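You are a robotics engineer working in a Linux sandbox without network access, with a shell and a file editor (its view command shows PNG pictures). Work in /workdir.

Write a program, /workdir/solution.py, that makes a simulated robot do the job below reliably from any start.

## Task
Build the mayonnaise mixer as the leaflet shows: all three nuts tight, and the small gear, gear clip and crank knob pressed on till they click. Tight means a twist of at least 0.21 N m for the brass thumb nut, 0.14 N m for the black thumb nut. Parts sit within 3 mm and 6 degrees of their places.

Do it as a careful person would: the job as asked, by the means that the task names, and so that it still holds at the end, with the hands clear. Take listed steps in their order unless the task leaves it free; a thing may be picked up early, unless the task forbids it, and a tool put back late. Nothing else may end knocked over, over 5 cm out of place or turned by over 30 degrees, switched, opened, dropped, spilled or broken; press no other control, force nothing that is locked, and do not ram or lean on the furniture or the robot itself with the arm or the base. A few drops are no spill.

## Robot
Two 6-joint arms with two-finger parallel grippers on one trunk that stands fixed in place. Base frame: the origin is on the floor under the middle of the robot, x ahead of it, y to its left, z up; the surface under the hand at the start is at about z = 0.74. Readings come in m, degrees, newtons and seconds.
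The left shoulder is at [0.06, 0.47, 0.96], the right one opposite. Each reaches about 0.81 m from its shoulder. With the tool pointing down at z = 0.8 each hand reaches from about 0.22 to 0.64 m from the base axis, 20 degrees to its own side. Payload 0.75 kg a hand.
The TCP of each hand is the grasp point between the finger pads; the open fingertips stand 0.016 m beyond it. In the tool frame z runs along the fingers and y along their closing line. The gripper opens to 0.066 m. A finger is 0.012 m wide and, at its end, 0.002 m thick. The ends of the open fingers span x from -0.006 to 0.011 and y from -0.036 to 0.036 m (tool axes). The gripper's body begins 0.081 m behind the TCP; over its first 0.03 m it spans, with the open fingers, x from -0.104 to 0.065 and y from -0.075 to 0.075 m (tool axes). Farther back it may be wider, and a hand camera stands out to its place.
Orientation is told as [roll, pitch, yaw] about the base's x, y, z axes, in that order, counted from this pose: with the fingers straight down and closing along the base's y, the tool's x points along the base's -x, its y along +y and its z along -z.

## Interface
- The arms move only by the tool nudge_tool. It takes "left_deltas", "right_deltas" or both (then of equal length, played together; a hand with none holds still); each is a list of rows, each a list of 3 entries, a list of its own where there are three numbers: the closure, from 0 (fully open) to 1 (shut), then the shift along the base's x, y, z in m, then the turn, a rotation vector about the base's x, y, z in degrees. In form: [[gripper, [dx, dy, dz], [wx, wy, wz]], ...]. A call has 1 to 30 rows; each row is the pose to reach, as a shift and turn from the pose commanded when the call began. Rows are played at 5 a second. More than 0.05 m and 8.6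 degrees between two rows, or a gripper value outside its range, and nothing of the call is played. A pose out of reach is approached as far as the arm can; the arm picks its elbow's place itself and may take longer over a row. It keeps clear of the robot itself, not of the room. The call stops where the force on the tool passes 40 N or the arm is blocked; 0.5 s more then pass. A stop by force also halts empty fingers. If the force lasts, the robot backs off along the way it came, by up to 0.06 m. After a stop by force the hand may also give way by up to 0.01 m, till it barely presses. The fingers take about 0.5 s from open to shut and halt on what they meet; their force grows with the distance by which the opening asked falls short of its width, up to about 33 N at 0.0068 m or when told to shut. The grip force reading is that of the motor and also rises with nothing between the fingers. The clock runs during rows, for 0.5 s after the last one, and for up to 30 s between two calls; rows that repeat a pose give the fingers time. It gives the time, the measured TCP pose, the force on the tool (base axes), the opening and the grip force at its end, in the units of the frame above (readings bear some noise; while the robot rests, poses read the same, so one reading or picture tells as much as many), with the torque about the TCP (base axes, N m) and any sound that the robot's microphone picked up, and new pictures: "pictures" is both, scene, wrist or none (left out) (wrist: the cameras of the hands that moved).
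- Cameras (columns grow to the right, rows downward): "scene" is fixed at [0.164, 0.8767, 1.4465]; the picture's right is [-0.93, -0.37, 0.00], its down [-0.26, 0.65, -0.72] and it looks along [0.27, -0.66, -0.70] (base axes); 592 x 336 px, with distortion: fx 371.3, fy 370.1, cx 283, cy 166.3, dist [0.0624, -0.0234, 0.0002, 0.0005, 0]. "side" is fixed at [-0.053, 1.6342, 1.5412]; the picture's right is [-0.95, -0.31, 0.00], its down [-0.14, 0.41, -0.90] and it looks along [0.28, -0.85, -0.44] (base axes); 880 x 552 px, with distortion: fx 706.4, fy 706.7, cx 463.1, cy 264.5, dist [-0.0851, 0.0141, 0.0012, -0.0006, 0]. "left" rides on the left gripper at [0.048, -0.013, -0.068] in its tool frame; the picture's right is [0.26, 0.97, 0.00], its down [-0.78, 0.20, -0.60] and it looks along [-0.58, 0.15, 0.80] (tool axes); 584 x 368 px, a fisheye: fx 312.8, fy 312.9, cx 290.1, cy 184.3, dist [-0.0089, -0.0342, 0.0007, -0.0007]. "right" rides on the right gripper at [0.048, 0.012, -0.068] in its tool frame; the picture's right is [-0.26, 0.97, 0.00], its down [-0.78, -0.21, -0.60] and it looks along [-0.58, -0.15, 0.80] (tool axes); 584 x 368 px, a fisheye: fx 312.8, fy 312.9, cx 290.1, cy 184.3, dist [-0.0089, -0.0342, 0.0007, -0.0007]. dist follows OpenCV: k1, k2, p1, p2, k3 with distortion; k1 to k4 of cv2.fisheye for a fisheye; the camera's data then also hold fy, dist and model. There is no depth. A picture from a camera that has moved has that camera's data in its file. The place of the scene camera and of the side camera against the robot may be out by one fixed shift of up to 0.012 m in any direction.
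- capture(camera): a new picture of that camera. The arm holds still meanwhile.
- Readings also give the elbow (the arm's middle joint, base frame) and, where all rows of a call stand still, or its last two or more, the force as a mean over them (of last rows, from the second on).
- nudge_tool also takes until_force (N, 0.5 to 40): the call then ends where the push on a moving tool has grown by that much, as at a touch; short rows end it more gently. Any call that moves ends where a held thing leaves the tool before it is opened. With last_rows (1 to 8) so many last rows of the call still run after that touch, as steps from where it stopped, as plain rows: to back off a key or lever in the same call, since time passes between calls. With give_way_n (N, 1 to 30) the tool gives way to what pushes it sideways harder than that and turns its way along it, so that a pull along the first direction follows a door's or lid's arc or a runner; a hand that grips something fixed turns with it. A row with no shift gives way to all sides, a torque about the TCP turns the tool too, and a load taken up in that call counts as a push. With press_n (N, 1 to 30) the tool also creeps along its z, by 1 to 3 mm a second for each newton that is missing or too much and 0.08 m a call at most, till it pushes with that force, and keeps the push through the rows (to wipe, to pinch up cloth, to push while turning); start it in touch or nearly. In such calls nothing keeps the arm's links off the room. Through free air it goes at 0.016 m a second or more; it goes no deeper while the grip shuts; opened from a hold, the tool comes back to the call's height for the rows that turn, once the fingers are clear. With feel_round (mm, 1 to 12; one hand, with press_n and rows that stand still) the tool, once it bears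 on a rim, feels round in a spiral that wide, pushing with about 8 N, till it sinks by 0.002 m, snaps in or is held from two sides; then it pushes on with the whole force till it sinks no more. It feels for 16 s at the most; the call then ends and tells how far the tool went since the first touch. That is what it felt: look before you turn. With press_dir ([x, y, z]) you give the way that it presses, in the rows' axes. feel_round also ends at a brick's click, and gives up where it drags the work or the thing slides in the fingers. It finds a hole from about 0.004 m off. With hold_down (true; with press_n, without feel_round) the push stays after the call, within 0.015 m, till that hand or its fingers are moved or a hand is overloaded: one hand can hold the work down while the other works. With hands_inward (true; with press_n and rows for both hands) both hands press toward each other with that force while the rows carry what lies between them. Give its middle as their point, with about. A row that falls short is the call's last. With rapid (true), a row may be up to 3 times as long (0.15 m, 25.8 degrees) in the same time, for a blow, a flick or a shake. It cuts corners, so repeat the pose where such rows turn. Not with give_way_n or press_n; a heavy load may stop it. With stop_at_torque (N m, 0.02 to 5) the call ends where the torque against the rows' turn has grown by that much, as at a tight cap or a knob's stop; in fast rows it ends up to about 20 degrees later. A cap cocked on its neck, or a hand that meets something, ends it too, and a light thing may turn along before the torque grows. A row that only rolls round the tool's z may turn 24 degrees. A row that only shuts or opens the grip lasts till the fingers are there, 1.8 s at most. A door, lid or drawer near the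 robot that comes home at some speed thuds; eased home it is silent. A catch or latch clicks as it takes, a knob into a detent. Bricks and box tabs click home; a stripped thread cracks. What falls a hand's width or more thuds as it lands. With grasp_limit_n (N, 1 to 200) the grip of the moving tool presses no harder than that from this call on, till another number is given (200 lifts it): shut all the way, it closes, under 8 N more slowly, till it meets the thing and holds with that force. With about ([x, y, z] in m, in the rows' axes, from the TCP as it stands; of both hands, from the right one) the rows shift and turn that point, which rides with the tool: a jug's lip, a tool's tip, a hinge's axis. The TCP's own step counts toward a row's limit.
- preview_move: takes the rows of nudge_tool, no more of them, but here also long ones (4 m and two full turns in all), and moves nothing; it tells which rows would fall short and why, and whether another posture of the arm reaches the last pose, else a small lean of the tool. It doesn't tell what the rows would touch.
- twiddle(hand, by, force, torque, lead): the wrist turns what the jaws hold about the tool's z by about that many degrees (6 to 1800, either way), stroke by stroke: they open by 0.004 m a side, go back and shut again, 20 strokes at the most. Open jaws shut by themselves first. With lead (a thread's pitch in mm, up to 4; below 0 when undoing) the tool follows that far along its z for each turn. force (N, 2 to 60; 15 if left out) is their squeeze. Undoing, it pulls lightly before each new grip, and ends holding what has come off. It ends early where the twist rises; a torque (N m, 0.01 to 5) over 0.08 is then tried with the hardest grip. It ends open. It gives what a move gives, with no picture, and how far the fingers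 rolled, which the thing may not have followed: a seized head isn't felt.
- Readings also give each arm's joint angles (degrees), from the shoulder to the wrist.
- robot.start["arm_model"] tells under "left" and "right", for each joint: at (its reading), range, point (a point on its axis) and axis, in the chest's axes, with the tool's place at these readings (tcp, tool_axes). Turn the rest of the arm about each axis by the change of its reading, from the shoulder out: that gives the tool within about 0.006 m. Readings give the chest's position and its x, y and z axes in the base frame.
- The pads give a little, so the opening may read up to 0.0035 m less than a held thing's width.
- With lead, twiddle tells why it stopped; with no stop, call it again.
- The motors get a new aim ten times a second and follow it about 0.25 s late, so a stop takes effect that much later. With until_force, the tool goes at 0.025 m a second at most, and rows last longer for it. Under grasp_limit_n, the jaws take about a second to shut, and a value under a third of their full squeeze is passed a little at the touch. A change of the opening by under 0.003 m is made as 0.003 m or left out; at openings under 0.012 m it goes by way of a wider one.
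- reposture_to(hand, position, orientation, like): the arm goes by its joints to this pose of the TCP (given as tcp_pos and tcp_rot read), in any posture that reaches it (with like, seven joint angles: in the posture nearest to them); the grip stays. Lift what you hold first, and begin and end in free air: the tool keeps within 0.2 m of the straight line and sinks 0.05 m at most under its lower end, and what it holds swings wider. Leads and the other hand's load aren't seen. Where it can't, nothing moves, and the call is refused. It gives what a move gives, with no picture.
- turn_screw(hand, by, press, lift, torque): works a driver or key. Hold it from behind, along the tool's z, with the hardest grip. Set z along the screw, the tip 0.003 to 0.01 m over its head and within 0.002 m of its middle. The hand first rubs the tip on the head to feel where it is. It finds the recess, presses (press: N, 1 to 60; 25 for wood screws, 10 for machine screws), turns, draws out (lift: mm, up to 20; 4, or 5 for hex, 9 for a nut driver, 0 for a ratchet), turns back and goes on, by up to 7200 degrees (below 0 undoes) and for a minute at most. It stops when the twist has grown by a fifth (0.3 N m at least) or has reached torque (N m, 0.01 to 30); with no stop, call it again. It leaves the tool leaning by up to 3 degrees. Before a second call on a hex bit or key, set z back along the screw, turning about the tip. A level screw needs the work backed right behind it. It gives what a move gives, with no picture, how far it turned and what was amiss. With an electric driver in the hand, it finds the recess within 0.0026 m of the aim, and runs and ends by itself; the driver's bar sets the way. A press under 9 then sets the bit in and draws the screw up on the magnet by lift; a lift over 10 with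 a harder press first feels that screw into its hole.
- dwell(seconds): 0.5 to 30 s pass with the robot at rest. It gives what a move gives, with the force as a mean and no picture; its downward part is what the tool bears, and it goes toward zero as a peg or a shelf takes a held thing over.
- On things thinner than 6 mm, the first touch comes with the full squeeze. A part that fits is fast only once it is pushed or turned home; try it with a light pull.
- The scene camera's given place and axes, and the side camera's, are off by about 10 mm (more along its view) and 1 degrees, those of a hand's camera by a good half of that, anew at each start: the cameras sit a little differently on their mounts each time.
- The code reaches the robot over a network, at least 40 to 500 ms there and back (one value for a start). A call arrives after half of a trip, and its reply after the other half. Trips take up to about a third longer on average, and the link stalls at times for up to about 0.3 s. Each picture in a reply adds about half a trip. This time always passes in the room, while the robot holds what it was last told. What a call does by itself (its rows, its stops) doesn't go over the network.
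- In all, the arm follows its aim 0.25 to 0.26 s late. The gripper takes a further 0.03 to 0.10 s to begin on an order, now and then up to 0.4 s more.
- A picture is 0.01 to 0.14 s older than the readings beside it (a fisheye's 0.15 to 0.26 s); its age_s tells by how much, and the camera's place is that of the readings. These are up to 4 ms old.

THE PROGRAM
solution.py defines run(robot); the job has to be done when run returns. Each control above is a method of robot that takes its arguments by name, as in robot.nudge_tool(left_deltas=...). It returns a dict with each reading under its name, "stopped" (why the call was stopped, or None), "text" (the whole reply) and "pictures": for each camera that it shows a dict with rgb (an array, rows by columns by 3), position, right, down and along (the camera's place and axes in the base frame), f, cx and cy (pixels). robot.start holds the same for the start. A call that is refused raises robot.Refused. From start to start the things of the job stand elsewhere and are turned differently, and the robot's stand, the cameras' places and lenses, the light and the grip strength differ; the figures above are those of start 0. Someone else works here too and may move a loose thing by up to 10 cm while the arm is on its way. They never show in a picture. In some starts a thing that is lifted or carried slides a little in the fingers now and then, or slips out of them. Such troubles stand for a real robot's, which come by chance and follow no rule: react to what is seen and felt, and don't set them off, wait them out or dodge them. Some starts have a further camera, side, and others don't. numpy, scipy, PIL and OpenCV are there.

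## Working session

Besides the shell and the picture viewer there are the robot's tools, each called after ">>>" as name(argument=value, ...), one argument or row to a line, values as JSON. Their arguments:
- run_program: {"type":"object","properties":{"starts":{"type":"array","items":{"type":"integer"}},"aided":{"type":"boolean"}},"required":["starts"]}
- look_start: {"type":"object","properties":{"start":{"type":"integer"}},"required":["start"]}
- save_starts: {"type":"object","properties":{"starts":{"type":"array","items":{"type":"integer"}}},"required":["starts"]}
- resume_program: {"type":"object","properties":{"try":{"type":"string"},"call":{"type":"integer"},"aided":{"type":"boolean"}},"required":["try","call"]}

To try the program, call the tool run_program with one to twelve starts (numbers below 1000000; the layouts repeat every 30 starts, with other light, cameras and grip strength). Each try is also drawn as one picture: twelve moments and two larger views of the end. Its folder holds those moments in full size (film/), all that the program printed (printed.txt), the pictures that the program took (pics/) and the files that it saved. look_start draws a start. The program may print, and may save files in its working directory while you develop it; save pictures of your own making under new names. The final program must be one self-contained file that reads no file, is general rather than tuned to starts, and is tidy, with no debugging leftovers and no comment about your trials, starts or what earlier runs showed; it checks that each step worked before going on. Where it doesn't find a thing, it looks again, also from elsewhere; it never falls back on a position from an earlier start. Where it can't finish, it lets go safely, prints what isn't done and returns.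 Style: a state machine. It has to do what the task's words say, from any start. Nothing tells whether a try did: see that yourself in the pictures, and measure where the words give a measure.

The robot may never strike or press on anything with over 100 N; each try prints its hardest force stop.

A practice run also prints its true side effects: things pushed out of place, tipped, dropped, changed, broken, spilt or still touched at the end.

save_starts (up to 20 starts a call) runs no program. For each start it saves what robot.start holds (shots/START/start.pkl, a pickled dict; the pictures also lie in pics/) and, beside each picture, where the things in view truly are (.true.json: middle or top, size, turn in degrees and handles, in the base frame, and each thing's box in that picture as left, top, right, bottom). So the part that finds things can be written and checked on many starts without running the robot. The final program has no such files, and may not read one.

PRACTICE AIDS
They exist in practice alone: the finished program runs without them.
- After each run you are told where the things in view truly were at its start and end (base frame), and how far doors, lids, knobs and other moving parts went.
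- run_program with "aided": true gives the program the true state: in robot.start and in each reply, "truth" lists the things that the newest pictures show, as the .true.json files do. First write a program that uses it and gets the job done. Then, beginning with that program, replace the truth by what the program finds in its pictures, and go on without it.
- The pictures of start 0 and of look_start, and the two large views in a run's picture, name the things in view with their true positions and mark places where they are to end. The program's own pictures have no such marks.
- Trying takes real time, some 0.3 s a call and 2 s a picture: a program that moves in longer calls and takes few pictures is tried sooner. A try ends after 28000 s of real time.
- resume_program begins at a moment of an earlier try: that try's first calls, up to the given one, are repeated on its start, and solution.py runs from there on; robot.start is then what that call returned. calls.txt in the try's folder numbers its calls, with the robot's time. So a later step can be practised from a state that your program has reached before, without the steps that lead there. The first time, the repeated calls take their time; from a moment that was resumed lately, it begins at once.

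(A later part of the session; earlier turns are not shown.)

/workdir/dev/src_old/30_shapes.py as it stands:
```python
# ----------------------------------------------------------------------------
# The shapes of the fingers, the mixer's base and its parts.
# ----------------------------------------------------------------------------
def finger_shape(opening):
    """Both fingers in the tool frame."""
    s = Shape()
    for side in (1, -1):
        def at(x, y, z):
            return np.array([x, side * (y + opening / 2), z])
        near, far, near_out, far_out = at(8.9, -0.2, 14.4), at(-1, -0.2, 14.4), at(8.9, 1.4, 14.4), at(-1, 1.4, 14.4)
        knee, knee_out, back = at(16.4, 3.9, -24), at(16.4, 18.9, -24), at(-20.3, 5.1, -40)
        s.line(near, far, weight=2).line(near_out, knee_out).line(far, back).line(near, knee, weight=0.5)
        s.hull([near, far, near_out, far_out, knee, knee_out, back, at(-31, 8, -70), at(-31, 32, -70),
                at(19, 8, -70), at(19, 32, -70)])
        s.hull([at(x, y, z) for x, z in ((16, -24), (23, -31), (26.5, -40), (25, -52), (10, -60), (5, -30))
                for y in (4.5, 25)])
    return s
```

```bash
cd /workdir && cat src/10_geometry.py src/20_vision.py
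```

```text
from copy import copy
from dataclasses import dataclass

import cv2
import numpy as np
from scipy.spatial import ConvexHull
from scipy.spatial.transform import Rotation

# ----------------------------------------------------------------------------
# Geometry. Lengths are in millimetres and angles in degrees; a pose is a 4 x 4 matrix. Places are told in the
# mixer's frame: its origin is on the tray under the jar's axis, x points to the crank and z up.
# ----------------------------------------------------------------------------
X, Y, Z = np.eye(3)


def unit(v):
    v = np.asarray(v, float)
    return v / np.maximum(np.linalg.norm(v, axis=-1, keepdims=True), 1e-12)


def norm(v):
    return float(np.linalg.norm(v))


def angle(a, b):
    return np.degrees(np.arccos(np.clip((unit(a) * unit(b)).sum(-1), -1, 1)))


def wrap(degrees, period=360.0):
    return (degrees + period / 2) % period - period / 2


def heading(v):
    return np.degrees(np.arctan2(v[..., 1], v[..., 0]))


def pose(at=(0, 0, 0), axes=np.eye(3)):
    T = np.zeros(np.broadcast_shapes(np.shape(at)[:-1], np.shape(axes)[:-2]) + (4, 4))
    T[..., :3, :3], T[..., :3, 3], T[..., 3, 3] = axes, at, 1
    return T


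def shift(x=0.0, y=0.0, z=0.0):
    return pose(np.stack(np.broadcast_arrays(x, y, z), -1))


def spin(axis, degrees):
    """Turns about the axis of that number."""
    a = np.radians(degrees)
    T = np.zeros(np.shape(a) + (4, 4))
    i, j = (axis + 1) % 3, (axis + 2) % 3
    T[..., 3, 3] = T[..., axis, axis] = 1
    T[..., i, i] = T[..., j, j] = np.cos(a)
    T[..., j, i], T[..., i, j] = np.sin(a), -np.sin(a)
    return T


def turn(vector, about=(0, 0, 0)):
    """The turn by a rotation vector about a point."""
    R = cv2.Rodrigues(np.radians(np.asarray(vector, float)))[0]
    return pose(about - R @ np.asarray(about, float), R)


def turn_of(T):
    return Rotation.from_matrix(T[..., :3, :3]).as_rotvec(degrees=True)


def inv(T):
    back = np.swapaxes(T[..., :3, :3], -1, -2)
    return pose(-(back @ T[..., :3, 3:])[..., 0], back)


def apply(T, points):
    points = np.asarray(points, float)
    if T.ndim > 2 and points.ndim > 1:
        return points @ np.swapaxes(T[..., :3, :3], -1, -2) + T[..., None, :3, 3]
    return points @ T[:3, :3].T + T[:3, 3] if T.ndim == 2 else T[..., :3, :3] @ points + T[..., :3, 3]


def swing(a, b, about=(0, 0, 0)):
    """The shortest turn that takes direction a to direction b."""
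    axis = np.cross(a, b)
    if norm(axis) < 1e-9:
        axis = np.cross(a, X if abs(unit(a)[0]) < 0.9 else Y)
    return turn(unit(axis) * angle(a, b), about)


def blend(A, B, share):
    return pose(A[:3, 3] + share * (B[:3, 3] - A[:3, 3]), (turn(share * turn_of(B @ inv(A))) @ A)[:3, :3])


def twist(A, B):
    """The shift and turn that lead from pose B to pose A."""
    return np.concatenate([A[..., :3, 3] - B[..., :3, 3], turn_of(A @ inv(B))], -1)


def gap(A, B):
    """Distance and angle between two poses."""
    step = twist(A, B)
    return norm(step[:3]), norm(step[3:])


def grid(*values):
    """Every combination of the values, as one array for each."""
    return [a.ravel() for a in np.meshgrid(*values, indexing='ij')]


# ----------------------------------------------------------------------------
# Pictures, shapes, and fitting a shape's edges to a picture.
# ----------------------------------------------------------------------------
class View:
    """A picture with its lens and the camera's pose."""

    def __init__(self, picture):
        self.rgb = picture['rgb']
        self.height, self.width = self.rgb.shape[:2]
        self.focal = np.array([picture['f'], picture.get('fy', picture['f'])])
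        self.centre = np.array([picture['cx'], picture['cy']])
        self.dist = np.array(picture.get('dist', np.zeros(5)), float)
        self.fisheye = picture.get('model') == 'fisheye'
        axes = np.column_stack([picture['right'], picture['down'], picture['along']])
        self.pose = pose(np.array(picture['position']) * 1000, Rotation.from_matrix(axes).as_matrix())
        self.smooth = cv2.GaussianBlur(self.rgb.astype(np.float32), (0, 0), 0.6)
        self.blockers = []
        self.maps = None

    def reduced(self, factor):
        """The same view with fewer pixels."""
        view = copy(self)
        view.smooth = cv2.resize(self.smooth, None, fx=factor, fy=factor, interpolation=cv2.INTER_AREA)
        view.height, view.width = view.smooth.shape[:2]
        view.focal, view.centre, view.maps = self.focal * factor, (self.centre + 0.5) * factor - 0.5, None
        return view

    def project(self, points):
        p = apply(inv(self.pose), points)
        k = self.dist
        if self.fisheye:
            r = np.hypot(p[..., 0], p[..., 1]) + 1e-9
            t = np.minimum(np.arctan2(r, p[..., 2]), 1.3)
            s = t * t
            flat = p[..., :2] * (t * (1 + s * (k[0] + s * (k[1] + s * (k[2] + s * k[3])))) / r)[..., None]
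        else:
            flat = p[..., :2] / np.maximum(p[..., 2:], 1.0)
            s = np.minimum((flat ** 2).sum(-1, keepdims=True), 1.5)
            flat = flat * (1 + s * (k[0] + s * k[1]))
        return flat * self.focal + self.centre

    def rays(self, pixels):
        flat = (np.asarray(pixels, float) - self.centre) / self.focal
        r = np.linalg.norm(flat, axis=-1, keepdims=True) + 1e-9
        k = self.dist if self.fisheye else [self.dist[0], self.dist[1], 0, 0]
        t = r
        for _ in range(12):
            s = np.minimum(t * t, 1.7)
            t = r / (1 + s * (k[0] + s * (k[1] + s * (k[2] + s * k[3]))))
        t = t if self.fisheye else np.arctan(t)
        return np.concatenate([flat / r * np.sin(t), np.cos(t)], -1) @ self.pose[:3, :3].T

    def at_height(self, pixels, z):
        rays = self.rays(pixels)
        return self.pose[:3, 3] + rays * ((z - self.pose[2, 3]) / np.minimum(rays[..., 2:], -1e-3))

    def inside(self, pixels, margin=3):
        ok = ((pixels >= margin) & (pixels < np.array([self.width, self.height]) - 1 - margin)).all(-1)
        if self.fisheye:
            ok &= np.linalg.norm((pixels - self.centre) / self.focal, axis=-1) < 0.98
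        return ok

    def sample(self, pixels, image=None):
        flat = np.asarray(pixels, np.float32).reshape(-1, pixels.shape[-2], 2)
        image = self.smooth if image is None else image
        got = cv2.remap(image, flat[..., 0], flat[..., 1], cv2.INTER_LINEAR, borderMode=cv2.BORDER_REPLICATE)
        return got.reshape(pixels.shape[:-1] + image.shape[2:])


class Shape:
    """Points on a thing's edges, and the solids that hide them. An edge with a radius is seen by its outline."""

    def __init__(self, spacing=1.5):
        self.spacing = spacing
        self.edges = np.zeros((0, 8))    # point, tangent, radius of the rounding, weight
        self.tubes = []
        self.hulls = []
        self.skin = np.zeros((0, 3))    # points on the outside of the solids

    def curve(self, points, tangents, radius=0.0, weight=1.0):
        ones = np.ones(len(points))
        for side in ((1, -1) if np.any(radius) else (1,)):
            rows = np.column_stack([points, unit(tangents) * ones[:, None], side * radius * ones, weight * ones])
            self.edges = np.vstack([self.edges, rows])
        return self

    def line(self, a, b, radius=0.0, weight=1.0, end_radius=None):
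        a, b = np.array(a, float), np.array(b, float)
        count = max(2, int(norm(b - a) / self.spacing + 0.43))
        share = (np.arange(count) + 0.5) / count
        if end_radius is not None:
            radius = radius + share * (end_radius - radius)
        return self.curve(a + share[:, None] * (b - a), b - a, radius, weight)

    def outline(self, corners, z, radius=0.0, weight=1.0):
        for a, b in zip(corners, corners[1:] + corners[:1]):
            self.line((*a, z), (*b, z), radius, weight)
        return self

    def circle(self, r, z, at=(0, 0), radius=0.0, weight=1.0):
        a = np.linspace(0, 2 * np.pi, max(16, int(2 * np.pi * r / self.spacing)), endpoint=False)
        points = np.column_stack([at[0] + r * np.cos(a), at[1] + r * np.sin(a), z + 0 * a])
        return self.curve(points, np.column_stack([-np.sin(a), np.cos(a), 0 * a]), radius, weight)

    def tube(self, r, z0, z1, at=(0, 0), bore=0.0, opaque=True):
        self.tubes.append((at[0], at[1], z0, z1, r, bore, opaque))
        a, z = grid(np.linspace(0, 2 * np.pi, 8 if r < 10 else 16, endpoint=False), np.linspace(z0, z1, 2 + int((z1 - z0) / 30)))
        self.skin = np.vstack([self.skin, np.column_stack([at[0] + r * np.cos(a), at[1] + r * np.sin(a), z])])
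        return self

    def rod(self, r, z0, z1, at=(0, 0), bore=0.0, weight=1.0):
        return self.line((*at, z0), (*at, z1), r, weight).tube(r, z0, z1, at, bore)

    def teeth(self, count, root, tip, height, foot=2.1, point=0.45):
        """A gear's teeth, the first of them along x."""
        for T in spin(2, np.arange(count) * 360 / count):
            for side in (1, -1):
                self.line(*apply(T, [(root, side * foot, height), (tip, side * point, height)]))
            self.line(*apply(T, [(tip, 0, 0), (tip, 0, height - 2)]), weight=0.3)
        return self.tube(tip - 1.5, 0, height).tube(tip, 0, height, opaque=False)

    def hull(self, corners):
        self.hulls.append(np.unique(ConvexHull(corners).equations.round(6), axis=0))
        self.skin = np.vstack([self.skin, corners])
        return self

    def box(self, x0, x1, y0, y1, z0, z1):
        return self.hull([(x, y, z) for x in (x0, x1) for y in (y0, y1) for z in (z0, z1)])

    def add(self, other, T=np.eye(4)):
        """Takes in another shape that stands upright at that pose."""
        R = T[:3, :3]
        self.edges = np.vstack([self.edges, np.column_stack([apply(T, other.edges[:, :3]), other.edges[:, 3:6] @ R.T, other.edges[:, 6:]])])
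        self.skin = np.vstack([self.skin, apply(T, other.skin)])
        for x, y, z0, z1, *rest in other.tubes:
            foot = apply(T, (x, y, z0))
            self.tubes.append((*foot, foot[2] + z1 - z0, *rest))
        self.hulls += [planes @ inv(T) for planes in other.hulls]
        return self

    def contour(self, eye):
        """The edge points as seen from the eye, all in the shape's own frame."""
        points, tangents, radius = self.edges[:, :3], self.edges[:, 3:6], self.edges[:, 6:7]
        to_eye = eye - points
        to_eye -= (to_eye * tangents).sum(1, keepdims=True) * tangents
        share = np.minimum(np.abs(radius) / (np.linalg.norm(to_eye, axis=1, keepdims=True) + 1e-9), 0.999)
        to_eye = unit(to_eye)
        return points + np.abs(radius) * share * to_eye + radius * np.sqrt(1 - share ** 2) * np.cross(tangents, to_eye)

    def hides(self, points, eye, skin=0.25):
        """Which points are hidden from the eye. The solids are taken smaller by the skin."""
        way = eye - points
        way = np.where(np.abs(way) < 1e-9, 1e-9, way)
        hidden = np.zeros(len(points), bool)
        for x, y, z0, z1, r, bore, _ in (tube for tube in self.tubes if tube[6]):
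            p, w = points[:, :2] - (x, y), way[:, :2]
            a, b = (w * w).sum(1), (p * w).sum(1)
            root = np.sqrt(np.maximum(b * b - a * ((p * p).sum(1) - (r - skin) ** 2), 0))
            low, high = (z0 + skin - points[:, 2]) / way[:, 2], (z1 - skin - points[:, 2]) / way[:, 2]
            enter = np.maximum(np.maximum((-b - root) / a, np.minimum(low, high)), 0)
            leave = np.minimum(np.minimum((-b + root) / a, np.maximum(low, high)), 1)
            out = np.maximum(*(np.linalg.norm(p + t[:, None] * w, axis=1) for t in (enter, leave)))
            hidden |= (enter < leave) & (out > (bore + skin if bore else -1))
        for planes in self.hulls:
            rate = way @ planes[:, :3].T
            t = -(points @ planes[:, :3].T + planes[:, 3] + skin) / np.where(np.abs(rate) < 1e-9, 1e-9, rate)
            hidden |= np.where(rate < 0, t, 0).max(1, initial=0) < np.where(rate >= 0, t, 1).min(1, initial=1)
        return hidden

    def distance(self, points):
        """How far the points are from the solids; below zero inside."""
        least = np.full(points.shape[:-1], np.inf)
        for x, y, z0, z1, r, bore, _ in self.tubes:
            out = np.hypot(points[..., 0] - x, points[..., 1] - y)
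            aside = np.maximum(out - r, bore - out) if bore else out - r
            along = np.maximum(z0 - points[..., 2], points[..., 2] - z1)
            least = np.minimum(least, np.where((aside > 0) & (along > 0), np.hypot(aside, along), np.maximum(aside, along)))
        for planes in self.hulls:
            least = np.minimum(least, (points @ planes[:, :3].T + planes[:, 3]).max(-1))
        return least


def hidden_in(view, points, others=()):
    """Which points are hidden by the fingers or by other (shape, pose) pairs."""
    eye = view.pose[:3, 3]
    hidden = np.zeros(len(points), bool)
    for shape, T in [(shape, view.pose @ T) for shape, T in view.blockers] + list(others):
        back = inv(T)
        hidden |= shape.hides(apply(back, points), apply(back, eye), skin=-0.8)
    return hidden


def in_the_way(views, shape, T, others):
    """Those of the other (shape, pose) pairs that may hide some of the shape."""
    def ball(shape, T):
        return apply(T, (shape.skin.min(0) + shape.skin.max(0)) / 2), norm(np.ptp(shape.skin, axis=0)) / 2
    middle, size = ball(shape, T)
    lines = np.concatenate([np.linspace(middle, view.pose[:3, 3], 20) for view in views])
    return [other for other in others if np.linalg.norm(lines - ball(*other)[0], axis=1).min() < ball(*other)[1] + size + 10]


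def seen_edges(view, shape, T, others=()):
    """The shape's visible edge points: their numbers, places in its frame, pixels and normals in the picture."""
    eye = apply(inv(T), view.pose[:3, 3])
    points = shape.contour(eye)
    pixels = view.project(apply(T, points))
    along = view.project(apply(T, points + 0.2 * shape.edges[:, 3:6])) - pixels
    ok = view.inside(pixels) & (np.linalg.norm(along, axis=1) * np.linalg.norm(points - eye, axis=1) > 12)
    ok[ok] = ~shape.hides(points[ok], eye)
    ok[ok] = ~hidden_in(view, apply(T, points[ok]), others)
    return np.flatnonzero(ok), points[ok], pixels[ok], unit(along[ok])[:, ::-1] * (1, -1)


def edges_across(view, pixels, normals, reach):
    """Along each normal: the offsets in pixels at which the picture has an edge, and how clear each is (0 to 1)."""
    steps = np.arange(-reach - 1, reach + 1.01, 0.5)
    line = pixels[:, None] + steps[None, :, None] * normals[:, None]
    aside = 1.2 * normals[:, None, ::-1] * (1, -1)
    left, middle, right = (view.sample(line + side * aside) for side in (-1, 0, 1))
    profile = (left + middle + right) / 3
    slope = np.linalg.norm(profile[:, 2:] - profile[:, :-2], axis=2)
    skew = np.linalg.norm(right - left, axis=2)[:, 2:-2] / 2.4
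    before, here, after = slope[:, :-2], slope[:, 1:-1], slope[:, 2:]
    peak = (here >= before) & (here > after)
    offsets = steps[2:-2] + 0.25 * (before - after) / np.where(peak, before - 2 * here + after, -1e9)
    strength = np.maximum(here - 1.5 * skew - 1.5, 0) * peak
    return offsets, strength / (strength + 10)


@dataclass
class Fit:
    pose: np.ndarray
    score: float       # the share of the expected edges that the picture has
    count: int
    spread: np.ndarray    # covariance of shift and turn, in the shape's axes


def nudged(T, step, pivot):
    return T @ shift(*step[:3]) @ turn(step[3:], pivot)


def fit_shape(views, shape, guess, doubt, reach=6.0, others=(), start=None, pivot=(0, 0, 0), axes=np.eye(3)):
    """Moves the shape so that its edges lie on those of the pictures. Doubt: how far the guess may be off along
    and about the given axes of its own; reach: how far, in pixels, the start may be off. Where there are several pictures,
    each may slide a little, as its camera's place isn't known exactly."""
    T = guess if start is None else start
    others = in_the_way(views, shape, T, others)
    pivot = np.asarray(pivot, float)
    slack = [(len(views) > 1) * 0.7 * view.focal[0] / norm(view.pose[:3, 3] - T[:3, 3]) for view in views]
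    prior = np.diag(1 / np.square(np.r_[doubt, np.repeat(slack, 2)] + 1e-3))
    prior[:6, :6] = np.kron(np.eye(2), axes) @ prior[:6, :6] @ np.kron(np.eye(2), axes.T)
    slides = np.zeros((len(views), 2))
    result = Fit(T, 0.0, 0, np.linalg.inv(prior)[:6, :6])
    for width in sorted({reach, *(w for w in (8.0, 4.0, 2.5, 2.0) if w < reach)}, reverse=True):
        rows = []
        for k, view in enumerate(views):
            index, points, pixels, normals = seen_edges(view, shape, T, others)
            if len(index) >= 8:
                rate = ((view.project(apply(T, points + 0.01 * np.eye(3)[:, None])) - pixels) * normals).sum(2).T / 0.01
                slopes = np.column_stack([rate, np.radians(np.cross(points - pivot, rate)), np.kron(np.eye(len(views))[k], normals)])
                rows.append((*edges_across(view, pixels + slides[k], normals, np.ceil(width + 1)), slopes,
                             shape.edges[index, 7] * min(1.0, 150 / len(index))))
        if not rows:
            return result
        offsets, clear, slopes, weights = (np.concatenate(column) for column in zip(*rows))
        off = inv(guess) @ T
        so_far = np.r_[apply(off, pivot) - pivot, turn_of(off), slides.ravel()]
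        step = np.zeros(len(prior))
        for sigma in np.geomspace(width / 2, max(width / 4.5, 0.45), 5):
            miss = offsets - (slopes @ step)[:, None]
            likely = clear * np.exp(-0.5 * (miss / sigma) ** 2)
            total = likely.sum(1)
            trust = weights / (total + 0.25) / sigma ** 2
            normal = (slopes * (trust * total)[:, None]).T @ slopes + prior
            step += np.linalg.solve(normal, slopes.T @ (trust * (likely * miss).sum(1)) - prior @ (so_far + step))
        T, slides = nudged(T, step[:6], pivot), slides + step[6:].reshape(-1, 2)
        found = (np.minimum(1.6 * clear, 1) * np.exp(-0.5 * ((offsets - (slopes @ step)[:, None]) / 0.8) ** 2)).max(1)
        result = Fit(T, float(found @ weights / weights.sum()), len(weights), np.linalg.inv(normal)[:6, :6])
    return result


def edge_maps(view):
    """For eight directions: how clearly the picture has an edge across that direction at or next to each pixel."""
    if view.maps is None:
        dx, dy = (cv2.Sobel(view.smooth, cv2.CV_32F, a, 1 - a) / 8 for a in (1, 0))
        xx, xy, yy = (dx * dx).sum(2), (dx * dy).sum(2), (dy * dy).sum(2)
        view.maps = []
        for a in np.arange(8) * np.pi / 8:
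            c, s = np.float32(np.cos(a)), np.float32(np.sin(a))
            across = np.maximum(c * c * xx + 2 * c * s * xy + s * s * yy, 0)
            strength = np.maximum(np.sqrt(across) - 1.5 * np.sqrt(np.maximum(xx + yy - across, 0)) - 2, 0)
            view.maps.append(cv2.GaussianBlur(cv2.dilate(strength / (strength + 8), np.ones((3, 3))), (0, 0), 1.0))
    return view.maps


def match_map(view, shape, T, radius, others=()):
    """How well the shape's outline matches when it is slid over the picture by up to so many pixels, and the
    share of its edge points that is in sight."""
    index, _, pixels, normals = seen_edges(view, shape, T, others)
    total = np.zeros((2 * radius + 1,) * 2, np.float32)
    if len(index) < 8:
        return total, 0.0
    maps, skip = edge_maps(view), max(1, len(index) // (30 + 3 * radius))
    bins = np.round(np.arctan2(normals[:, 1], normals[:, 0]) * 8 / np.pi).astype(int) % 8
    weights = shape.edges[index, 7]
    for (u, v), k, weight in zip((np.round(pixels[::skip]).astype(int) - radius).tolist(), bins[::skip], weights[::skip].tolist()):
        patch = maps[k][max(v, 0):v + 2 * radius + 1, max(u, 0):u + 2 * radius + 1]
        total[max(-v, 0):max(-v, 0) + patch.shape[0], max(-u, 0):max(-u, 0) + patch.shape[1]] += weight * patch
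    return total / weights[::skip].sum(), len(index) / len(shape.edges)


def slide_shape(view, shape, T, radius):
    """The score and the pose at which the shape's outline matches best when it is slid over the picture."""
    total, share = match_map(view, shape, T, radius)
    if not share:
        return 0.0, T
    _, points, pixels, _ = seen_edges(view, shape, T)
    middle, distance = pixels.mean(0), np.linalg.norm(apply(T, points) - view.pose[:3, 3], axis=1).mean()
    slid = middle + np.array(np.unravel_index(total.argmax(), total.shape))[::-1] - radius
    return float(total.max()), pose(distance * (view.rays(slid) - view.rays(middle))) @ T
```

```bash
cd /workdir && cat src/30_shapes.py src/35_parts.py
```

```text
# ----------------------------------------------------------------------------
# The shapes of the gripper, the mixer's base and what stands round it.
# ----------------------------------------------------------------------------
FINGERTIP, FULL_OPENING = 16.0, 66.0
POSTS = ((-15, 85), (-15, -85), (93.8, 0))
TABLE_TOP, BASE_TOP, POST_TOP, STUD_TOP = -12.0, 18.0, 108.0, 129.1


def finger_shape(opening):
    """Both fingers in the tool frame, as they look."""
    s = Shape()
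    for side in (1, -1):
        def at(x, y, z):
            return np.array([x, side * (y + opening / 2), z])
        near, far, near_out, far_out = at(8.9, -0.2, 14.4), at(-1, -0.2, 14.4), at(8.9, 1.4, 14.4), at(-1, 1.4, 14.4)
        knee, knee_out, back = at(16.4, 3.9, -24), at(16.4, 18.9, -24), at(-20.3, 5.1, -40)
        s.line(near, far, weight=2).line(near_out, knee_out).line(far, back).line(near, knee, weight=0.5)
        s.hull([near, far, near_out, far_out, knee, knee_out, back, at(-31, 8, -70), at(-31, 32, -70),
                at(19, 8, -70), at(19, 32, -70)])
        s.hull([at(x, y, z) for x, z in ((16, -24), (23, -31), (26.5, -40), (25, -52), (10, -60), (5, -30))
                for y in (4.5, 25)])
    return s


def gripper_points(opening):
    """Points on the outside of the gripper in the tool frame, each with the room that it needs round it."""
    points = []
    for z in (16, 12, 7, 1, -7, -15, -24, -33, -43, -55, -68):
        x0, x1, y0, y1, room = (np.interp(-z, (-16, 0, 24, 40, 70), ends) for ends in (
            (-6, -7, -15, -21, -31), (9, 12, 16.5, 26.5, 26.5), (0, 0, 4, 5, 8), (2, 8, 19, 27, 40), (0, 0, 1, 2, 4)))
        points += [(x, side * (y + opening / 2), z, room) for x in (x0, (x0 + x1) / 2, x1) for y in (y0, y1) for side in (1, -1)]
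    for xs, ys, zs in (((-28, 0, 28), np.linspace(-75, 75, 7), (-83, -112)), ((-104, -80, -55), (-24, 0, 24), (-83, -130)),
                       ((34, 64), (-33, 0, 33), (-62, -98)), ((-35, 35), (-35, 35), (-145, -180, -215))):
        points += zip(*grid(xs, ys, zs, [8]))
    return np.array(points)


def base_shape():
    s = Shape(4.0).outline([(-74, -104.2), (114.2, -104.2), (114.2, 104.2), (-74, 104.2)], 16.6)
    s.box(-74, 114.2, -104.2, 104.2, 0, 16.6).tube(60.3, 16, 22.5, bore=56.9)
    s.spacing = 2.5
    s.circle(56.9, 22.5, weight=0.5).circle(60.3, 22.5, weight=0.5).circle(56.9, 17, weight=0.5).circle(60.3, 17, weight=0.5)
    s.spacing = 1.5
    for at in POSTS:
        s.rod(8.7, BASE_TOP, POST_TOP, at, weight=0.5).circle(8.7, POST_TOP, at)
    for at in POSTS[:2]:
        s.rod(3.75, POST_TOP, STUD_TOP - 1, at).circle(3.05, STUD_TOP, at, weight=0.5)
    return s


def tray_shape():
    s = Shape(8.0).box(-169.3, 129.3, -399.3, 399.3, TABLE_TOP, -0.7)
    for z in (-0.7, TABLE_TOP):
        s.outline([(-169.3, -399.3), (129.3, -399.3), (129.3, 399.3), (-169.3, 399.3)], z)
    return s


def stand_shapes():
    """The holders on the tray."""
    stands = [(x, y, r, h) for x, r, h in ((-54.7, 10.8, 11.7), (-121.7, 8.1, 23.7)) for y in (275, 340)]
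    stands += [(-79.8, 180, 9.9, 21.7), (-125, 65, 3.9, 15)]
    return [Shape().rod(r, 0, h, (x, y), weight=0.5).circle(r, h, (x, y), weight=0.5) for x, y, r, h in stands]


def furniture(robot_at):
    """What the hands keep clear of besides the parts: table, tray, base, holders, leaflet, and the robot's plate."""
    leaflet = Shape().hull([(x, y, z) for x, z in ((190, -12), (270, 270), (400, 270), (400, -12)) for y in (-330, 330)])
    shapes = [Shape().box(-900, 600, -1200, 1200, -200, TABLE_TOP), Shape().box(-170, 130, -400, 400, -200, 0), BASE, *STANDS, leaflet]
    return [(shape, np.eye(4)) for shape in shapes] + [(Shape().box(-300, 172, -610, 610, 600, 845), pose(robot_at))]


BASE, STANDS = base_shape(), stand_shapes()
FIXTURE = tray_shape().add(BASE)


# ----------------------------------------------------------------------------
# The parts: how they look, where the fingers may take them, and where they go.
# ----------------------------------------------------------------------------
@dataclass
class Grip:
    pose: np.ndarray    # of the tool, in the part's frame
    touch: np.ndarray    # the point between the pads, in the part's frame
    width: float
    opening: float
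    cost: float


def grips(touch, width, ways=(0,), most_lean=60, cost=0.0, depths=(10, 6), slacks=(14, 7), floor=-99.0):
    """The ways to take a part at one spot: closing across each of these ways, leaning, more or less deep, but
    with no corner of the fingertips under the floor."""
    found = []
    for lean in (lean for a in (0, 10, 20, 28, 36, 44, 52, 60, 68, 76, 84, 92) if a <= most_lean for lean in {a, -a}):
        sin, cos = abs(np.sin(np.radians(lean))), max(np.cos(np.radians(lean)), 0.01)
        deepest = (touch[2] - floor - 7.5 * sin) / cos
        for depth in sorted({min(depth, deepest) for depth in depths if deepest > 1}):
            found += [Grip(pose(touch) @ spin(2, way) @ spin(1, 180 + lean) @ shift(x=-1.5, z=depth - FINGERTIP), np.array(touch, float),
                           width, min(width + slack, FULL_OPENING), cost + (lean / 55) ** 2 + 2 / (depth + 1) + 4 / slack)
                      for way in ways for slack in slacks]
    return found


class Part:
    """A kind of part. Its frame has z along its axis, from its lower end."""

    def __init__(self, name, shape, grips, period=0.0):
        self.name, self.shape, self.grips, self.period = name, shape, grips, period
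        self.height = shape.skin[:, 2].max()
        self.middle = np.array([0, 0, self.height / 2])
        self.spins = spin(2, np.arange(0, 360, period or 15))    # turns that leave it the same


def jar():
    s = Shape(3).circle(55.2, 74.5).circle(51.2, 74.5).circle(51.2, 3.2).circle(55.2, 0, weight=0.5).line((0, 0, 0), (0, 0, 74), 55.2)
    s.tube(55.2, 0, 75, bore=51.2, opaque=False).tube(55.2, 0, 3.2, opaque=False)
    s.spacing = 1
    s.rod(9.05, 3.2, 25.3).circle(9.05, 25.3).circle(6.1, 25.3).circle(9.05, 3.2, weight=0.5)
    return Part('jar', s, grips((53.2, 0, 62), 4, (90, 270), 52, depths=(12,), slacks=(20,)))


def beater():
    s = Shape(1).rod(3.75, 76.9, 109.5).circle(2.75, 111).rod(3.75, 0, 57.6, weight=0.4).tube(2.75, 109, 111)
    s.rod(6.8, 57.6, 76.9).circle(6.8, 76.9).circle(6.8, 57.6, weight=0.5).tube(36, 5, 52, opaque=False)
    s.spacing = 2.5
    for T in spin(2, np.arange(6) * 60):
        for a, b in (((6, 0, 59.9), (33.2, 0, 49.7)), ((35.2, 0, 44.7), (35.2, 0, 8.4)), ((32.2, 0, 5.4), (22, 0, 5.4))):
            s.line(*apply(T, [a, b]), 0.9, weight=0.5)
    return Part('beater', s, grips((0, 0, 70), 13.6, (0, 15, 30, 45), depths=(7,), slacks=(16,)), 60)


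def collar():
    s = Shape(2.5).circle(58.2, 13.4).circle(44.1, 13.4).circle(58.2, 6.9).circle(44.1, 0, weight=0.6).circle(49, 0, weight=0.5)
    s.tube(58.2, 6.9, 13.4, bore=44.1).tube(49, 0, 8, bore=44.1)
    return Part('collar', s, grips((51.1, 0, 10), 14.1, (90, 270), 52, depths=(8, 4)))


def deck():
    corners = [(-45.1, -100.2), (12.1, -100.2), (12.1, -22.1), (114.2, -22.1), (114.2, 22.1), (12.1, 22.1), (12.1, 100.2), (-45.1, 100.2)]
    s = Shape(2.5).outline(corners, 9.8).outline(corners, 0, weight=0.4).box(-45.1, 12.1, -100.2, 100.2, 0, 9.8).box(7, 114.2, -22.1, 22.1, 0, 9.8)
    s.spacing = 1.2
    for side in (1, -1):
        s.circle(8, 9.8, (-15, side * 85)).circle(15, 9.8, (-28, side * 24)).circle(8.65, 9.8, (-28, side * 24))
    s.circle(8, 9.8)
    for x, top in ((33.1, 28), (93.8, 42)):
        s.rod(3.85, 9.8, top - 1, (x, 0)).circle(3.15, top, (x, 0), weight=0.5)
    across_bar = [grip for y in (38, -38) for grip in grips((-16.5, y, 5), 57.2, (90, 270), 52, 0.5, (9,), (14,))]
    return Part('deck', s, grips((26, 0, 5), 44.2, (0, 180), 52, depths=(9,)) + across_bar, 360)


def nut(name, r):
    s = Shape(1).circle(r, 15).circle(r, 5.5).rod(r, 5.5, 15).circle(4.35, 15)
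    s.rod(8.5, 0, 5.5, weight=0.5).circle(8.5, 0, weight=0.5).circle(4.35, 0, weight=0.5)
    return Part(name, s, grips((0, 0, 10.5), 2 * r, most_lean=92, depths=(7, 3.5), floor=2))


def small_gear():
    s = Shape(1).teeth(10, 9.6, 15, 10, 2.2, 0.6).rod(8.4, 10, 20.2).circle(8.4, 20.2)
    return Part('small gear', s, grips((0, 0, 17.5), 16.8, (0, 18), 44, depths=(6,), slacks=(16, 8), floor=11.3)
                + grips((0, 0, 7.5), 28.8, (0,), 36, 0.5, depths=(6,), floor=1.3), 36)


def middle_gear():
    s = Shape(1.3).teeth(16, 17, 22.3, 9.7, 2.1, 0.56).circle(4.35, 9.7, weight=2)
    return Part('middle gear', s, grips((0, 0, 7.5), 44, (0, 11.25), depths=(6,), floor=1.3), 22.5)


def clip():
    s = Shape(0.8).rod(8.5, 0, 11.8).circle(8.5, 0).circle(8.5, 11.8).circle(6.5, 13.9).tube(6.5, 11, 13.9).circle(4, 0, weight=0.5)
    return Part('clip', s, grips((0, 0, 8.5), 17, depths=(7,), floor=1.5))


def large_gear():
    s = Shape(2).teeth(32, 37.5, 42.4, 10, 2.1, 0.6)
    s.spacing = 1
    s.rod(11.8, 10, 22).circle(11.8, 22).circle(11.8, 10, weight=0.5).circle(4.4, 22).rod(4.1, 10, 21, CRANK_PIN).circle(3.6, 21.6, CRANK_PIN)
    return Part('large gear', s, grips((0, 0, 19), 23.6, range(0, 360, 15), depths=(7,), slacks=(12,), floor=11.3), 360)


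def knob():
    s = Shape(1).rod(8.5, 0, 30).line((0, 0, 30), (0, 0, 36), 8.5, end_radius=11.5).rod(11.5, 36, 49.5).tube(8.5, 29, 37)
    s.circle(8.5, 0).circle(5.5, 0).circle(11.5, 36, weight=0.5).circle(9.8, 49.5, radius=1.7).tube(9.8, 49, 50).tube(9.8, 49, 51.2, opaque=False)
    return Part('knob', s, grips((0, 0, 42), 23, most_lean=92) + grips((0, 0, 21), 17, most_lean=92, cost=0.3, depths=(6,)))


def dripper(name):
    s = Shape(1.3).rod(14.9, 11.1, 53.6).circle(14.9, 53.6).circle(11.5, 53.6).circle(14.9, 11.1).rod(4.9, 0, 11.1).circle(4.9, 0)
    return Part(name, s, grips((0, 0, 42), 29.8, most_lean=92, depths=(11, 7)) + grips((0, 0, 26), 29.8, most_lean=92, cost=0.3, depths=(9,)))


def needle():
    s = Shape(1).rod(1.6, 0, 46.7, weight=0.7).rod(7.8, 46.7, 58.2).circle(7.8, 46.7).circle(7.8, 58.2, weight=0.7)
    s.circle(5.8, 60.1, weight=0.7).tube(5.8, 57, 60.1)
    return Part('needle', s, grips((0, 0, 53), 15.6, most_lean=92, depths=(6, 4, 2)))


CRANK_PIN = (29.1, 0)
PARTS = {part.name: part for part in (
    jar(), beater(), collar(), deck(), nut('brass nut', 14.7), small_gear(), middle_gear(), clip(), large_gear(),
    nut('black nut', 13.3), knob(), dripper('oil dripper'), dripper('lemon dripper'), needle())}
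```

```bash
cd /workdir && cat src/40_arm.py src/50_planning.py
```

```text
# ----------------------------------------------------------------------------
# The arms: kinematics, their errors as the pictures show them, and moves that allow for the joints' friction.
# ----------------------------------------------------------------------------
SIDE = {'left': 1, 'right': -1}
UPPER_ARM, FOREARM, HAND, CRANK = np.hypot(300, 60), 300.0, 200.0, np.degrees(np.arctan2(60, 300))
FLANGE = spin(1, 90)
LOWEST, HIGHEST = np.array([-120, -80, 27, -165, 14, -170]), np.array([120, 66, 160, 165, 122, 170])
PLAY = np.array([0.29, 0.07, 0.18, 0.12, 0.13, 0.25])    # how far a joint trails its command,
DRAG = np.array([0, 0.08, 0.057, 0, 0, 0])    # and how much further for the weight that it bears
SAG = np.array([0, 0.145, 0.096, 0.3, 0.3, 0])
STIFFNESS = np.array([1.6, 5.3, 4.3, 1.5, 1.6, 0.54])    # N m for each degree


def joint_frames(q):
    """The frames after each of the six joints, and the tool's, from the shoulder."""
    frames = [spin(2, q[..., 0])]
    frames.append(frames[-1] @ spin(1, q[..., 1] + CRANK))
    frames.append(frames[-1] @ shift(z=UPPER_ARM) @ spin(1, q[..., 2] - CRANK - 90))
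    frames.append(frames[-1] @ shift(x=FOREARM) @ spin(0, q[..., 3]))
    frames.append(frames[-1] @ spin(1, q[..., 4]))
    frames.append(frames[-1] @ spin(0, q[..., 5]))
    return frames + [frames[-1] @ shift(x=HAND) @ FLANGE]


def joints_for(T):
    """The joint angles for tool poses told from the shoulder. Out of reach, the elbow comes out straight."""
    way = apply(T, -HAND * Z)
    far = np.clip(np.linalg.norm(way, axis=-1), 50, UPPER_ARM + FOREARM - 1e-6)
    bend = 180 - np.degrees(np.arccos((UPPER_ARM ** 2 + FOREARM ** 2 - far ** 2) / (2 * UPPER_ARM * FOREARM)))
    lift = np.degrees(np.arccos((UPPER_ARM ** 2 + far ** 2 - FOREARM ** 2) / (2 * UPPER_ARM * far)))
    arm = [heading(way), angle(way, Z) - lift - CRANK, bend + CRANK]
    M = inv(spin(2, arm[0]) @ spin(1, arm[1] + arm[2] - 90)) @ T @ inv(FLANGE)
    wrist = [np.arctan2(M[..., 1, 0], -M[..., 2, 0]), np.arccos(np.clip(M[..., 0, 0], -1, 1)), np.arctan2(M[..., 0, 1], M[..., 0, 2])]
    return np.stack(arm + [np.degrees(a) for a in wrist], -1)


def jacobian(q, point=(0, 0, 0)):
    """For a degree of each joint: the shift of a point that rides with the tool, and the turn."""
    frames = np.array(joint_frames(q))
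    axes = frames[np.arange(6), :3, (2, 1, 1, 0, 1, 0)]
    return np.column_stack([np.radians(np.cross(axes, apply(frames[6], point) - frames[:6, :3, 3])), axes]).T


def command_for(q, side):
    """The command that brings the joints to q from that side."""
    lever = jacobian(q, (0, 0, -160))[2]
    return q + SAG * lever + side * (PLAY + DRAG * np.abs(lever))


class Hand:
    def __init__(self, robot, name, origin):
        self.robot, self.name = robot, name
        self.shoulder = 1000 * (np.array(robot.start['chest position']) + robot.start['arm_model'][name]['point'][1])
        self.read(robot.start)
        self.told_mount = inv(pose(self.shoulder) @ joint_frames(self.reading)[-1]) @ View(robot.start['pictures'][name]).pose
        # The shoulder's place, the joints' offsets, and the shift and turn of the camera on its mount.
        self.expected = np.r_[self.shoulder - origin, np.zeros(12)]
        self.doubt = np.array([25, 25, 15, 2, 2, 2, 3, 3, 3, 5, 5, 5, 0.5, 0.5, 0.5])
        self.errors = self.expected.copy()
        self.sightings = []
        self.side = np.zeros(6)    # the way that each joint last went
        self.lead = command_for(self.joints, self.side) - self.joints    # how far its command is ahead of it
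        self.closure = 0.0
        self.load = None    # the shape in the fingers, and its pose in the tool frame

    def read(self, reply):
        self.reply = reply
        axes = Rotation.from_euler('xyz', reply[self.name + '_tcp_rot'], degrees=True).as_matrix() @ np.diag([-1, 1, -1])
        T = pose(1000 * np.array(reply[self.name + '_tcp_pos']) - self.shoulder, axes)
        sign = -SIDE[self.name]
        q = np.delete(reply[self.name + '_joint angles'], 2) * (sign, 1, 1, sign, 1, sign)
        J = jacobian(q)
        self.reading = q + np.linalg.solve(J.T @ J + np.eye(6), J.T @ twist(T, joint_frames(q)[-1]))
        self.opening = 1000 * reply[self.name + '_opening']

    @property
    def joints(self):
        return self.reading + self.errors[3:9]

    @property
    def mount(self):
        return pose(self.errors[9:12]) @ turn(self.errors[12:], self.told_mount[:3, 3]) @ self.told_mount

    @property
    def tool(self):
        return self.tool_at(self.joints)

    def tool_at(self, q):
        return pose(self.errors[:3]) @ joint_frames(q)[-1]

    def joints_for(self, T):
        return joints_for(pose(-self.errors[:3]) @ T)

    def margin(self, q):
        """How many degrees the joints have to spare; below zero where the arm can't take that posture."""
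        q = q - self.errors[3:9] * (1, 1, 0, 1, 1, 1)
        spare = np.minimum(q - LOWEST, HIGHEST - q)
        spare[..., 2] -= max(self.errors[5], 0)
        return spare.min(-1)

    def learn(self):
        """Finds the errors that best explain where the camera was seen to be."""
        trust = np.ones(len(self.sightings))
        for _ in range(4):
            normal = np.diag(self.doubt ** -2.0)
            pull = normal @ (self.expected - self.errors)
            for k, (reading, camera, spread) in enumerate(self.sightings):
                q, mount = reading + self.errors[3:9], self.mount
                tool = self.tool_at(q)
                J = np.column_stack([np.eye(6, 3), jacobian(q, mount[:3, 3]), np.kron(np.eye(2), tool[:3, :3])])
                miss, weight = twist(camera, tool @ mount), np.linalg.inv(spread)
                normal += trust[k] * J.T @ weight @ J
                pull += trust[k] * J.T @ weight @ miss
                trust[k] = 1 / (1 + miss @ weight @ miss / 25) if _ else 1
            self.errors = self.errors + np.linalg.solve(normal, pull)

    def follow(self, path, rest=0, push=0.0, touching=False, **options):
        """Goes through the joint angles of the path, leading each joint by its play and by the push. In free air,
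        where the arm comes to rest tells how far off its command is. Gives the last reply."""
        begin = here = self.joints
        side, aims = self.side, [here + self.lead]
        for q, extra in zip(path, np.broadcast_to(push, np.shape(path))):
            goes = np.abs(q - here) > 0.04
            here, side = np.where(goes, q, here), np.where(goes, np.sign(q - here), side)
            aims.append(command_for(here, side) + extra)
        poses = list(joint_frames(np.array(aims) - self.errors[3:9])[-1])
        rows = poses[:1]
        for A, B in zip(poses, poses[1:]):
            count = int(np.ceil(max(np.divide(gap(A, B), (49, 8.4))) / (3 if options.get('rapid') else 1) + 1e-9))
            rows += [blend(A, B, (k + 1) / count) for k in range(count)]
        rows += rows[-1:] * rest
        while len(rows) > 1:
            last = len(rows) <= 31
            count = len(rows) - 1 if last else min(30, len(rows) - 5)
            self.nudge([twist(T, rows[0]) for T in rows[1:count + 1]], **{k: v for k, v in options.items() if last or k != 'pictures'})
            if self.reply['stopped'] or self.fell_short:
                self.forget_command()
                return self.reply
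            rows = rows[count:]
        trust = 0.0 if touching else 0.6 if np.abs(here - begin).max() < 8 else 1.0
        self.side, self.lead = side, aims[-1] + trust * (command_for(self.joints, side) - aims[-1]) - self.joints
        return self.reply

    def forget_command(self):
        self.side = np.zeros(6)
        self.lead = command_for(self.joints, self.side) - self.joints

    def nudge(self, steps, **options):
        rows = [[self.closure, [float(a) / 1000 for a in step[:3]], [float(a) for a in step[3:]]] for step in steps]
        before = self.reading
        self.read(self.robot.nudge_tool(**{self.name + '_deltas': rows}, **options))
        self.lead = self.lead + before - self.reading
        return self.reply

    @property
    def fell_short(self):
        return any('out of reach' in key for key in self.reply)

    def set_opening(self, width):
        self.closure = float(np.clip(1 - width / FULL_OPENING, 0, 1))

    def swing_through(self, corners, speed=1.0, **options):
        """Goes by the joints through these postures, starting and ending gently."""
        corners = np.array([self.joints, *corners])
        fine = np.concatenate([np.linspace(a, b, 12, endpoint=False) for a, b in zip(corners, corners[1:])] + [corners[-1:]])
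        poses = self.tool_at(fine)
        steps = twist(poses[1:], poses[:-1])
        cost = np.maximum(np.linalg.norm(steps[:, :3], axis=1) / 38, np.linalg.norm(steps[:, 3:], axis=1) / 7.5) / speed
        done = np.r_[0, np.cumsum(cost + 1e-6)]
        pace = np.ones(int(np.ceil(done[-1] + 1.2)))
        pace[[0, -1]] = 0.4
        marks = np.cumsum(pace) / pace.sum() * done[-1]
        return self.follow(np.column_stack([np.interp(marks, done, joint) for joint in fine.T]), **options)

    def straight_to(self, T, step=12.0, **options):
        begin = self.tool
        count = int(np.ceil(max(np.divide(gap(begin, T), (step, 4))) + 1e-9))
        return self.follow(self.joints_for(np.array([blend(begin, T, (k + 1) / count) for k in range(count)])), **options)

    def wrist_step(self, point, aside, roll=(0, 0, 0)):
        """The joints' steps that shift a point of the tool a little sideways, by the light wrist joints mostly."""
        weights = np.array([1, 1, 0.3, 0.4, 0.4, 1.5])
        J = weights[:, None] * jacobian(self.joints, point)
        goal = weights * np.concatenate([aside, np.broadcast_to(roll, np.shape(aside))], -1)
        return goal @ J @ np.linalg.inv(J.T @ J + np.diag([300, 3000, 600, 0.1, 0.1, 0.1]))

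    def steer(self, T, point, step=3.0, **options):
        """Takes a point of the tool to where the pose T has it. The wrist makes up for a small miss sideways."""
        miss = twist(T @ pose(point), self.tool @ pose(point))
        if norm(miss[:2]) > 3.5 or norm(miss[3:]) > 2:
            return self.straight_to(T, step, **options)
        aside = self.wrist_step(point, miss[:3] * (1, 1, 0), miss[3:])
        fall = miss[2] - jacobian(self.joints, point)[2] @ aside
        shares = np.linspace(0, 1, 2 + int(abs(fall) / step))[1:]
        return self.follow(self.joints_for(shift(z=shares * fall * (abs(fall) > 0.7)) @ self.tool) + aside, **options)

    def settle(self, T, point, within=0.7, tries=3):
        """Steers till the point is in its place."""
        for _ in range(tries):
            miss = apply(T, point) - apply(self.tool, point)
            if norm(miss[:2]) < within and abs(miss[2]) < 1.8:
                break
            self.steer(shift(z=-miss[2] * (abs(miss[2]) < 1.8)) @ T, point)

    def bearing(self, force, point):
        """How far the joints' commands have to lead for a point of the tool to bear down with that force."""
        return -np.degrees(jacobian(self.joints, point)[2]) * force / 1000 / STIFFNESS

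    def view(self, picture=None):
        """The hand camera's picture, with the camera's true pose."""
        view = View(picture or self.robot.capture(camera=self.name)['pictures'][self.name])
        view.pose = self.tool @ self.mount
        view.blockers = [(finger_shape(self.opening), inv(self.mount))]
        if self.load:
            view.blockers.append((self.load[0], inv(self.mount) @ self.load[1]))
        return view


# ----------------------------------------------------------------------------
# Planning: clearance, ways through free air, and places to look from.
# ----------------------------------------------------------------------------
GAZE = unit([0, -0.24, 1])    # where a thing is best seen in a hand camera: just beyond the fingertips
STANDOFF = 42.0    # how far behind its grip the tool takes a last look
LEAST_ACCESS = 0.75


class Trouble(Exception):
    """A step can't be done the way it was tried."""


def clearance(poses, points, obstacles, far=60.0):
    """For each pose of the points: how far they stay from the (shape, pose) obstacles, beyond the room they need."""
    cloud = apply(poses, points[:, :3]).reshape(-1, 3)
    free = np.full(len(cloud), far)
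    x, y, z = cloud.T.copy()
    for shape, T in obstacles if len(cloud) else ():
        skin = apply(T, shape.skin)
        low, high = skin.min(0) - far, skin.max(0) + far
        near = np.flatnonzero((z < high[2]) & (y > low[1]) & (y < high[1]) & (x > low[0]) & (x < high[0]))
        if len(near):
            free[near] = np.minimum(free[near], shape.distance(apply(inv(T), cloud[near])))
    return (free.reshape(len(poses), len(points)) - points[:, 3]).min(1)


def moving_points(hand):
    points = gripper_points(max(hand.opening, FULL_OPENING * (1 - hand.closure)))
    if hand.load:
        points = np.vstack([points, np.pad(apply(hand.load[1], hand.load[0].skin), ((0, 0), (0, 1)))])
    return points


def travel(hand, q, obstacles, room=20.0, **options):
    """Goes to a posture through free air, in an arch as high as it has to be."""
    points, begin = moving_points(hand), hand.joints
    best = None
    for rise in (0, 6, 12, 20, 30, 42):
        up = np.array([0, -rise, 0, 0, 0, 0])
        corners = [begin + 0.04 * (q - begin) + up, q + 0.04 * (begin - q) + up, q] if rise else [q]
        fine = np.concatenate([np.linspace(a, b, 2 + int(np.abs(b - a).max() / 2.5)) for a, b in zip([begin] + corners, corners)])
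        poses = hand.tool_at(fine)
        free = clearance(poses, points, obstacles)
        need = np.minimum.reduce([np.full(len(fine), room)] + [
            free[end] - 2 + 0.25 * np.linalg.norm(poses[:, :3, 3] - poses[end, :3, 3], axis=1) for end in (0, -1)])
        spare = (free - need).min()
        if best is None or spare > best[0]:
            best = spare, corners
        if spare > 0:
            break
    reply = hand.swing_through(best[1], **options)
    if reply['stopped'] or hand.fell_short:
        raise Trouble(f'the {hand.name} arm did not get through ({reply["stopped"] or "out of reach"})')
    return reply


def lookouts(hand, point, distance, obstacles, room=15.0):
    """The postures from which the hand's camera sees the point: joints, and the direction from point to camera."""
    way, lean, roll = grid(np.arange(0, 360, 30), np.arange(5, 66, 10), np.arange(0, 360, 20))
    frames = pose(point) @ spin(2, way) @ spin(1, lean) @ shift(z=distance)
    tools = frames @ spin(2, roll) @ swing(GAZE, -Z) @ inv(hand.mount)
    q = hand.joints_for(tools)
    ok = hand.margin(q) > 3
    ok[ok] = clearance(tools[ok], moving_points(hand), obstacles) > room
    return q[ok], frames[ok, :3, 2]


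def effort(hand, q, begin=None):
    """About the seconds that it takes to get to each posture."""
    return np.linalg.norm((q - (hand.joints if begin is None else begin)) * (1.3, 1.3, 1, 0.8, 0.8, 0.8), axis=-1) / 37


def look_from(hand, q, obstacles):
    return hand.view(travel(hand, q, obstacles, rest=2, pictures='wrist')['pictures'][hand.name])


def access(hand, tools, opening, rise, obstacles, care=1.0):
    """For each tool pose, what it costs to come and go there: with open fingers along the tool, and from above.
    A stretched arm moves less exactly, which counts as much as the care."""
    stations = np.stack([tools @ shift(z=-back) for back in (0, 10, 24, STANDOFF)] + [shift(z=rise) @ tools], 1)
    q = hand.joints_for(stations)
    spare = hand.margin(q).min(1)
    cost = np.where((spare > 0) & (np.ptp(q, axis=1).max(1) < 50), 3 / (2 + np.abs(spare)), np.inf)
    points, free = gripper_points(opening), np.full(len(tools), np.inf)
    for k in range(4):
        ok = np.isfinite(cost)
        free[ok] = np.minimum(free[ok], clearance(stations[ok, k], points, obstacles, 14.0) - 0.5 * k)
        cost[free < 0.3] = np.inf
    stretch = (np.maximum(70 - q[:, 0, 2], 0) / 26) ** 2
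    return cost + 3 / (0.7 + np.clip(free, 0, 4)) + (q[:, 0, 3] / 150) ** 2 + (q[:, 0, 5] / 300) ** 2 + care * stretch


@dataclass
class Move:
    """How a part is to be taken and where it is to go."""
    cost: float
    hand: Hand
    grip: Grip
    spin: np.ndarray    # of the grip about the part's axis
    goal: np.ndarray


def plan_move(hands, part, begin, goals, rises, around_begin, around_goal, limit=np.inf):
    """The best way for one hand to carry the part from its pose to one of the goals, or None."""
    best = None
    for grip in sorted(part.grips, key=lambda grip: grip.cost):
        for hand in hands:
            if grip.cost + LEAST_ACCESS * 2 >= limit:
                return best
            ends = access(hand, goals @ grip.pose, grip.opening, rises[1], around_goal)
            if grip.cost + LEAST_ACCESS + ends.min() >= limit:
                continue
            starts = access(hand, begin @ part.spins @ grip.pose, grip.opening, rises[0], around_begin, 0.5)
            if grip.cost + starts.min() + ends.min() < limit:
                limit = grip.cost + starts.min() + ends.min()
                best = Move(limit, hand, grip, part.spins[starts.argmin()], goals[ends.argmin()])
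    return best
```

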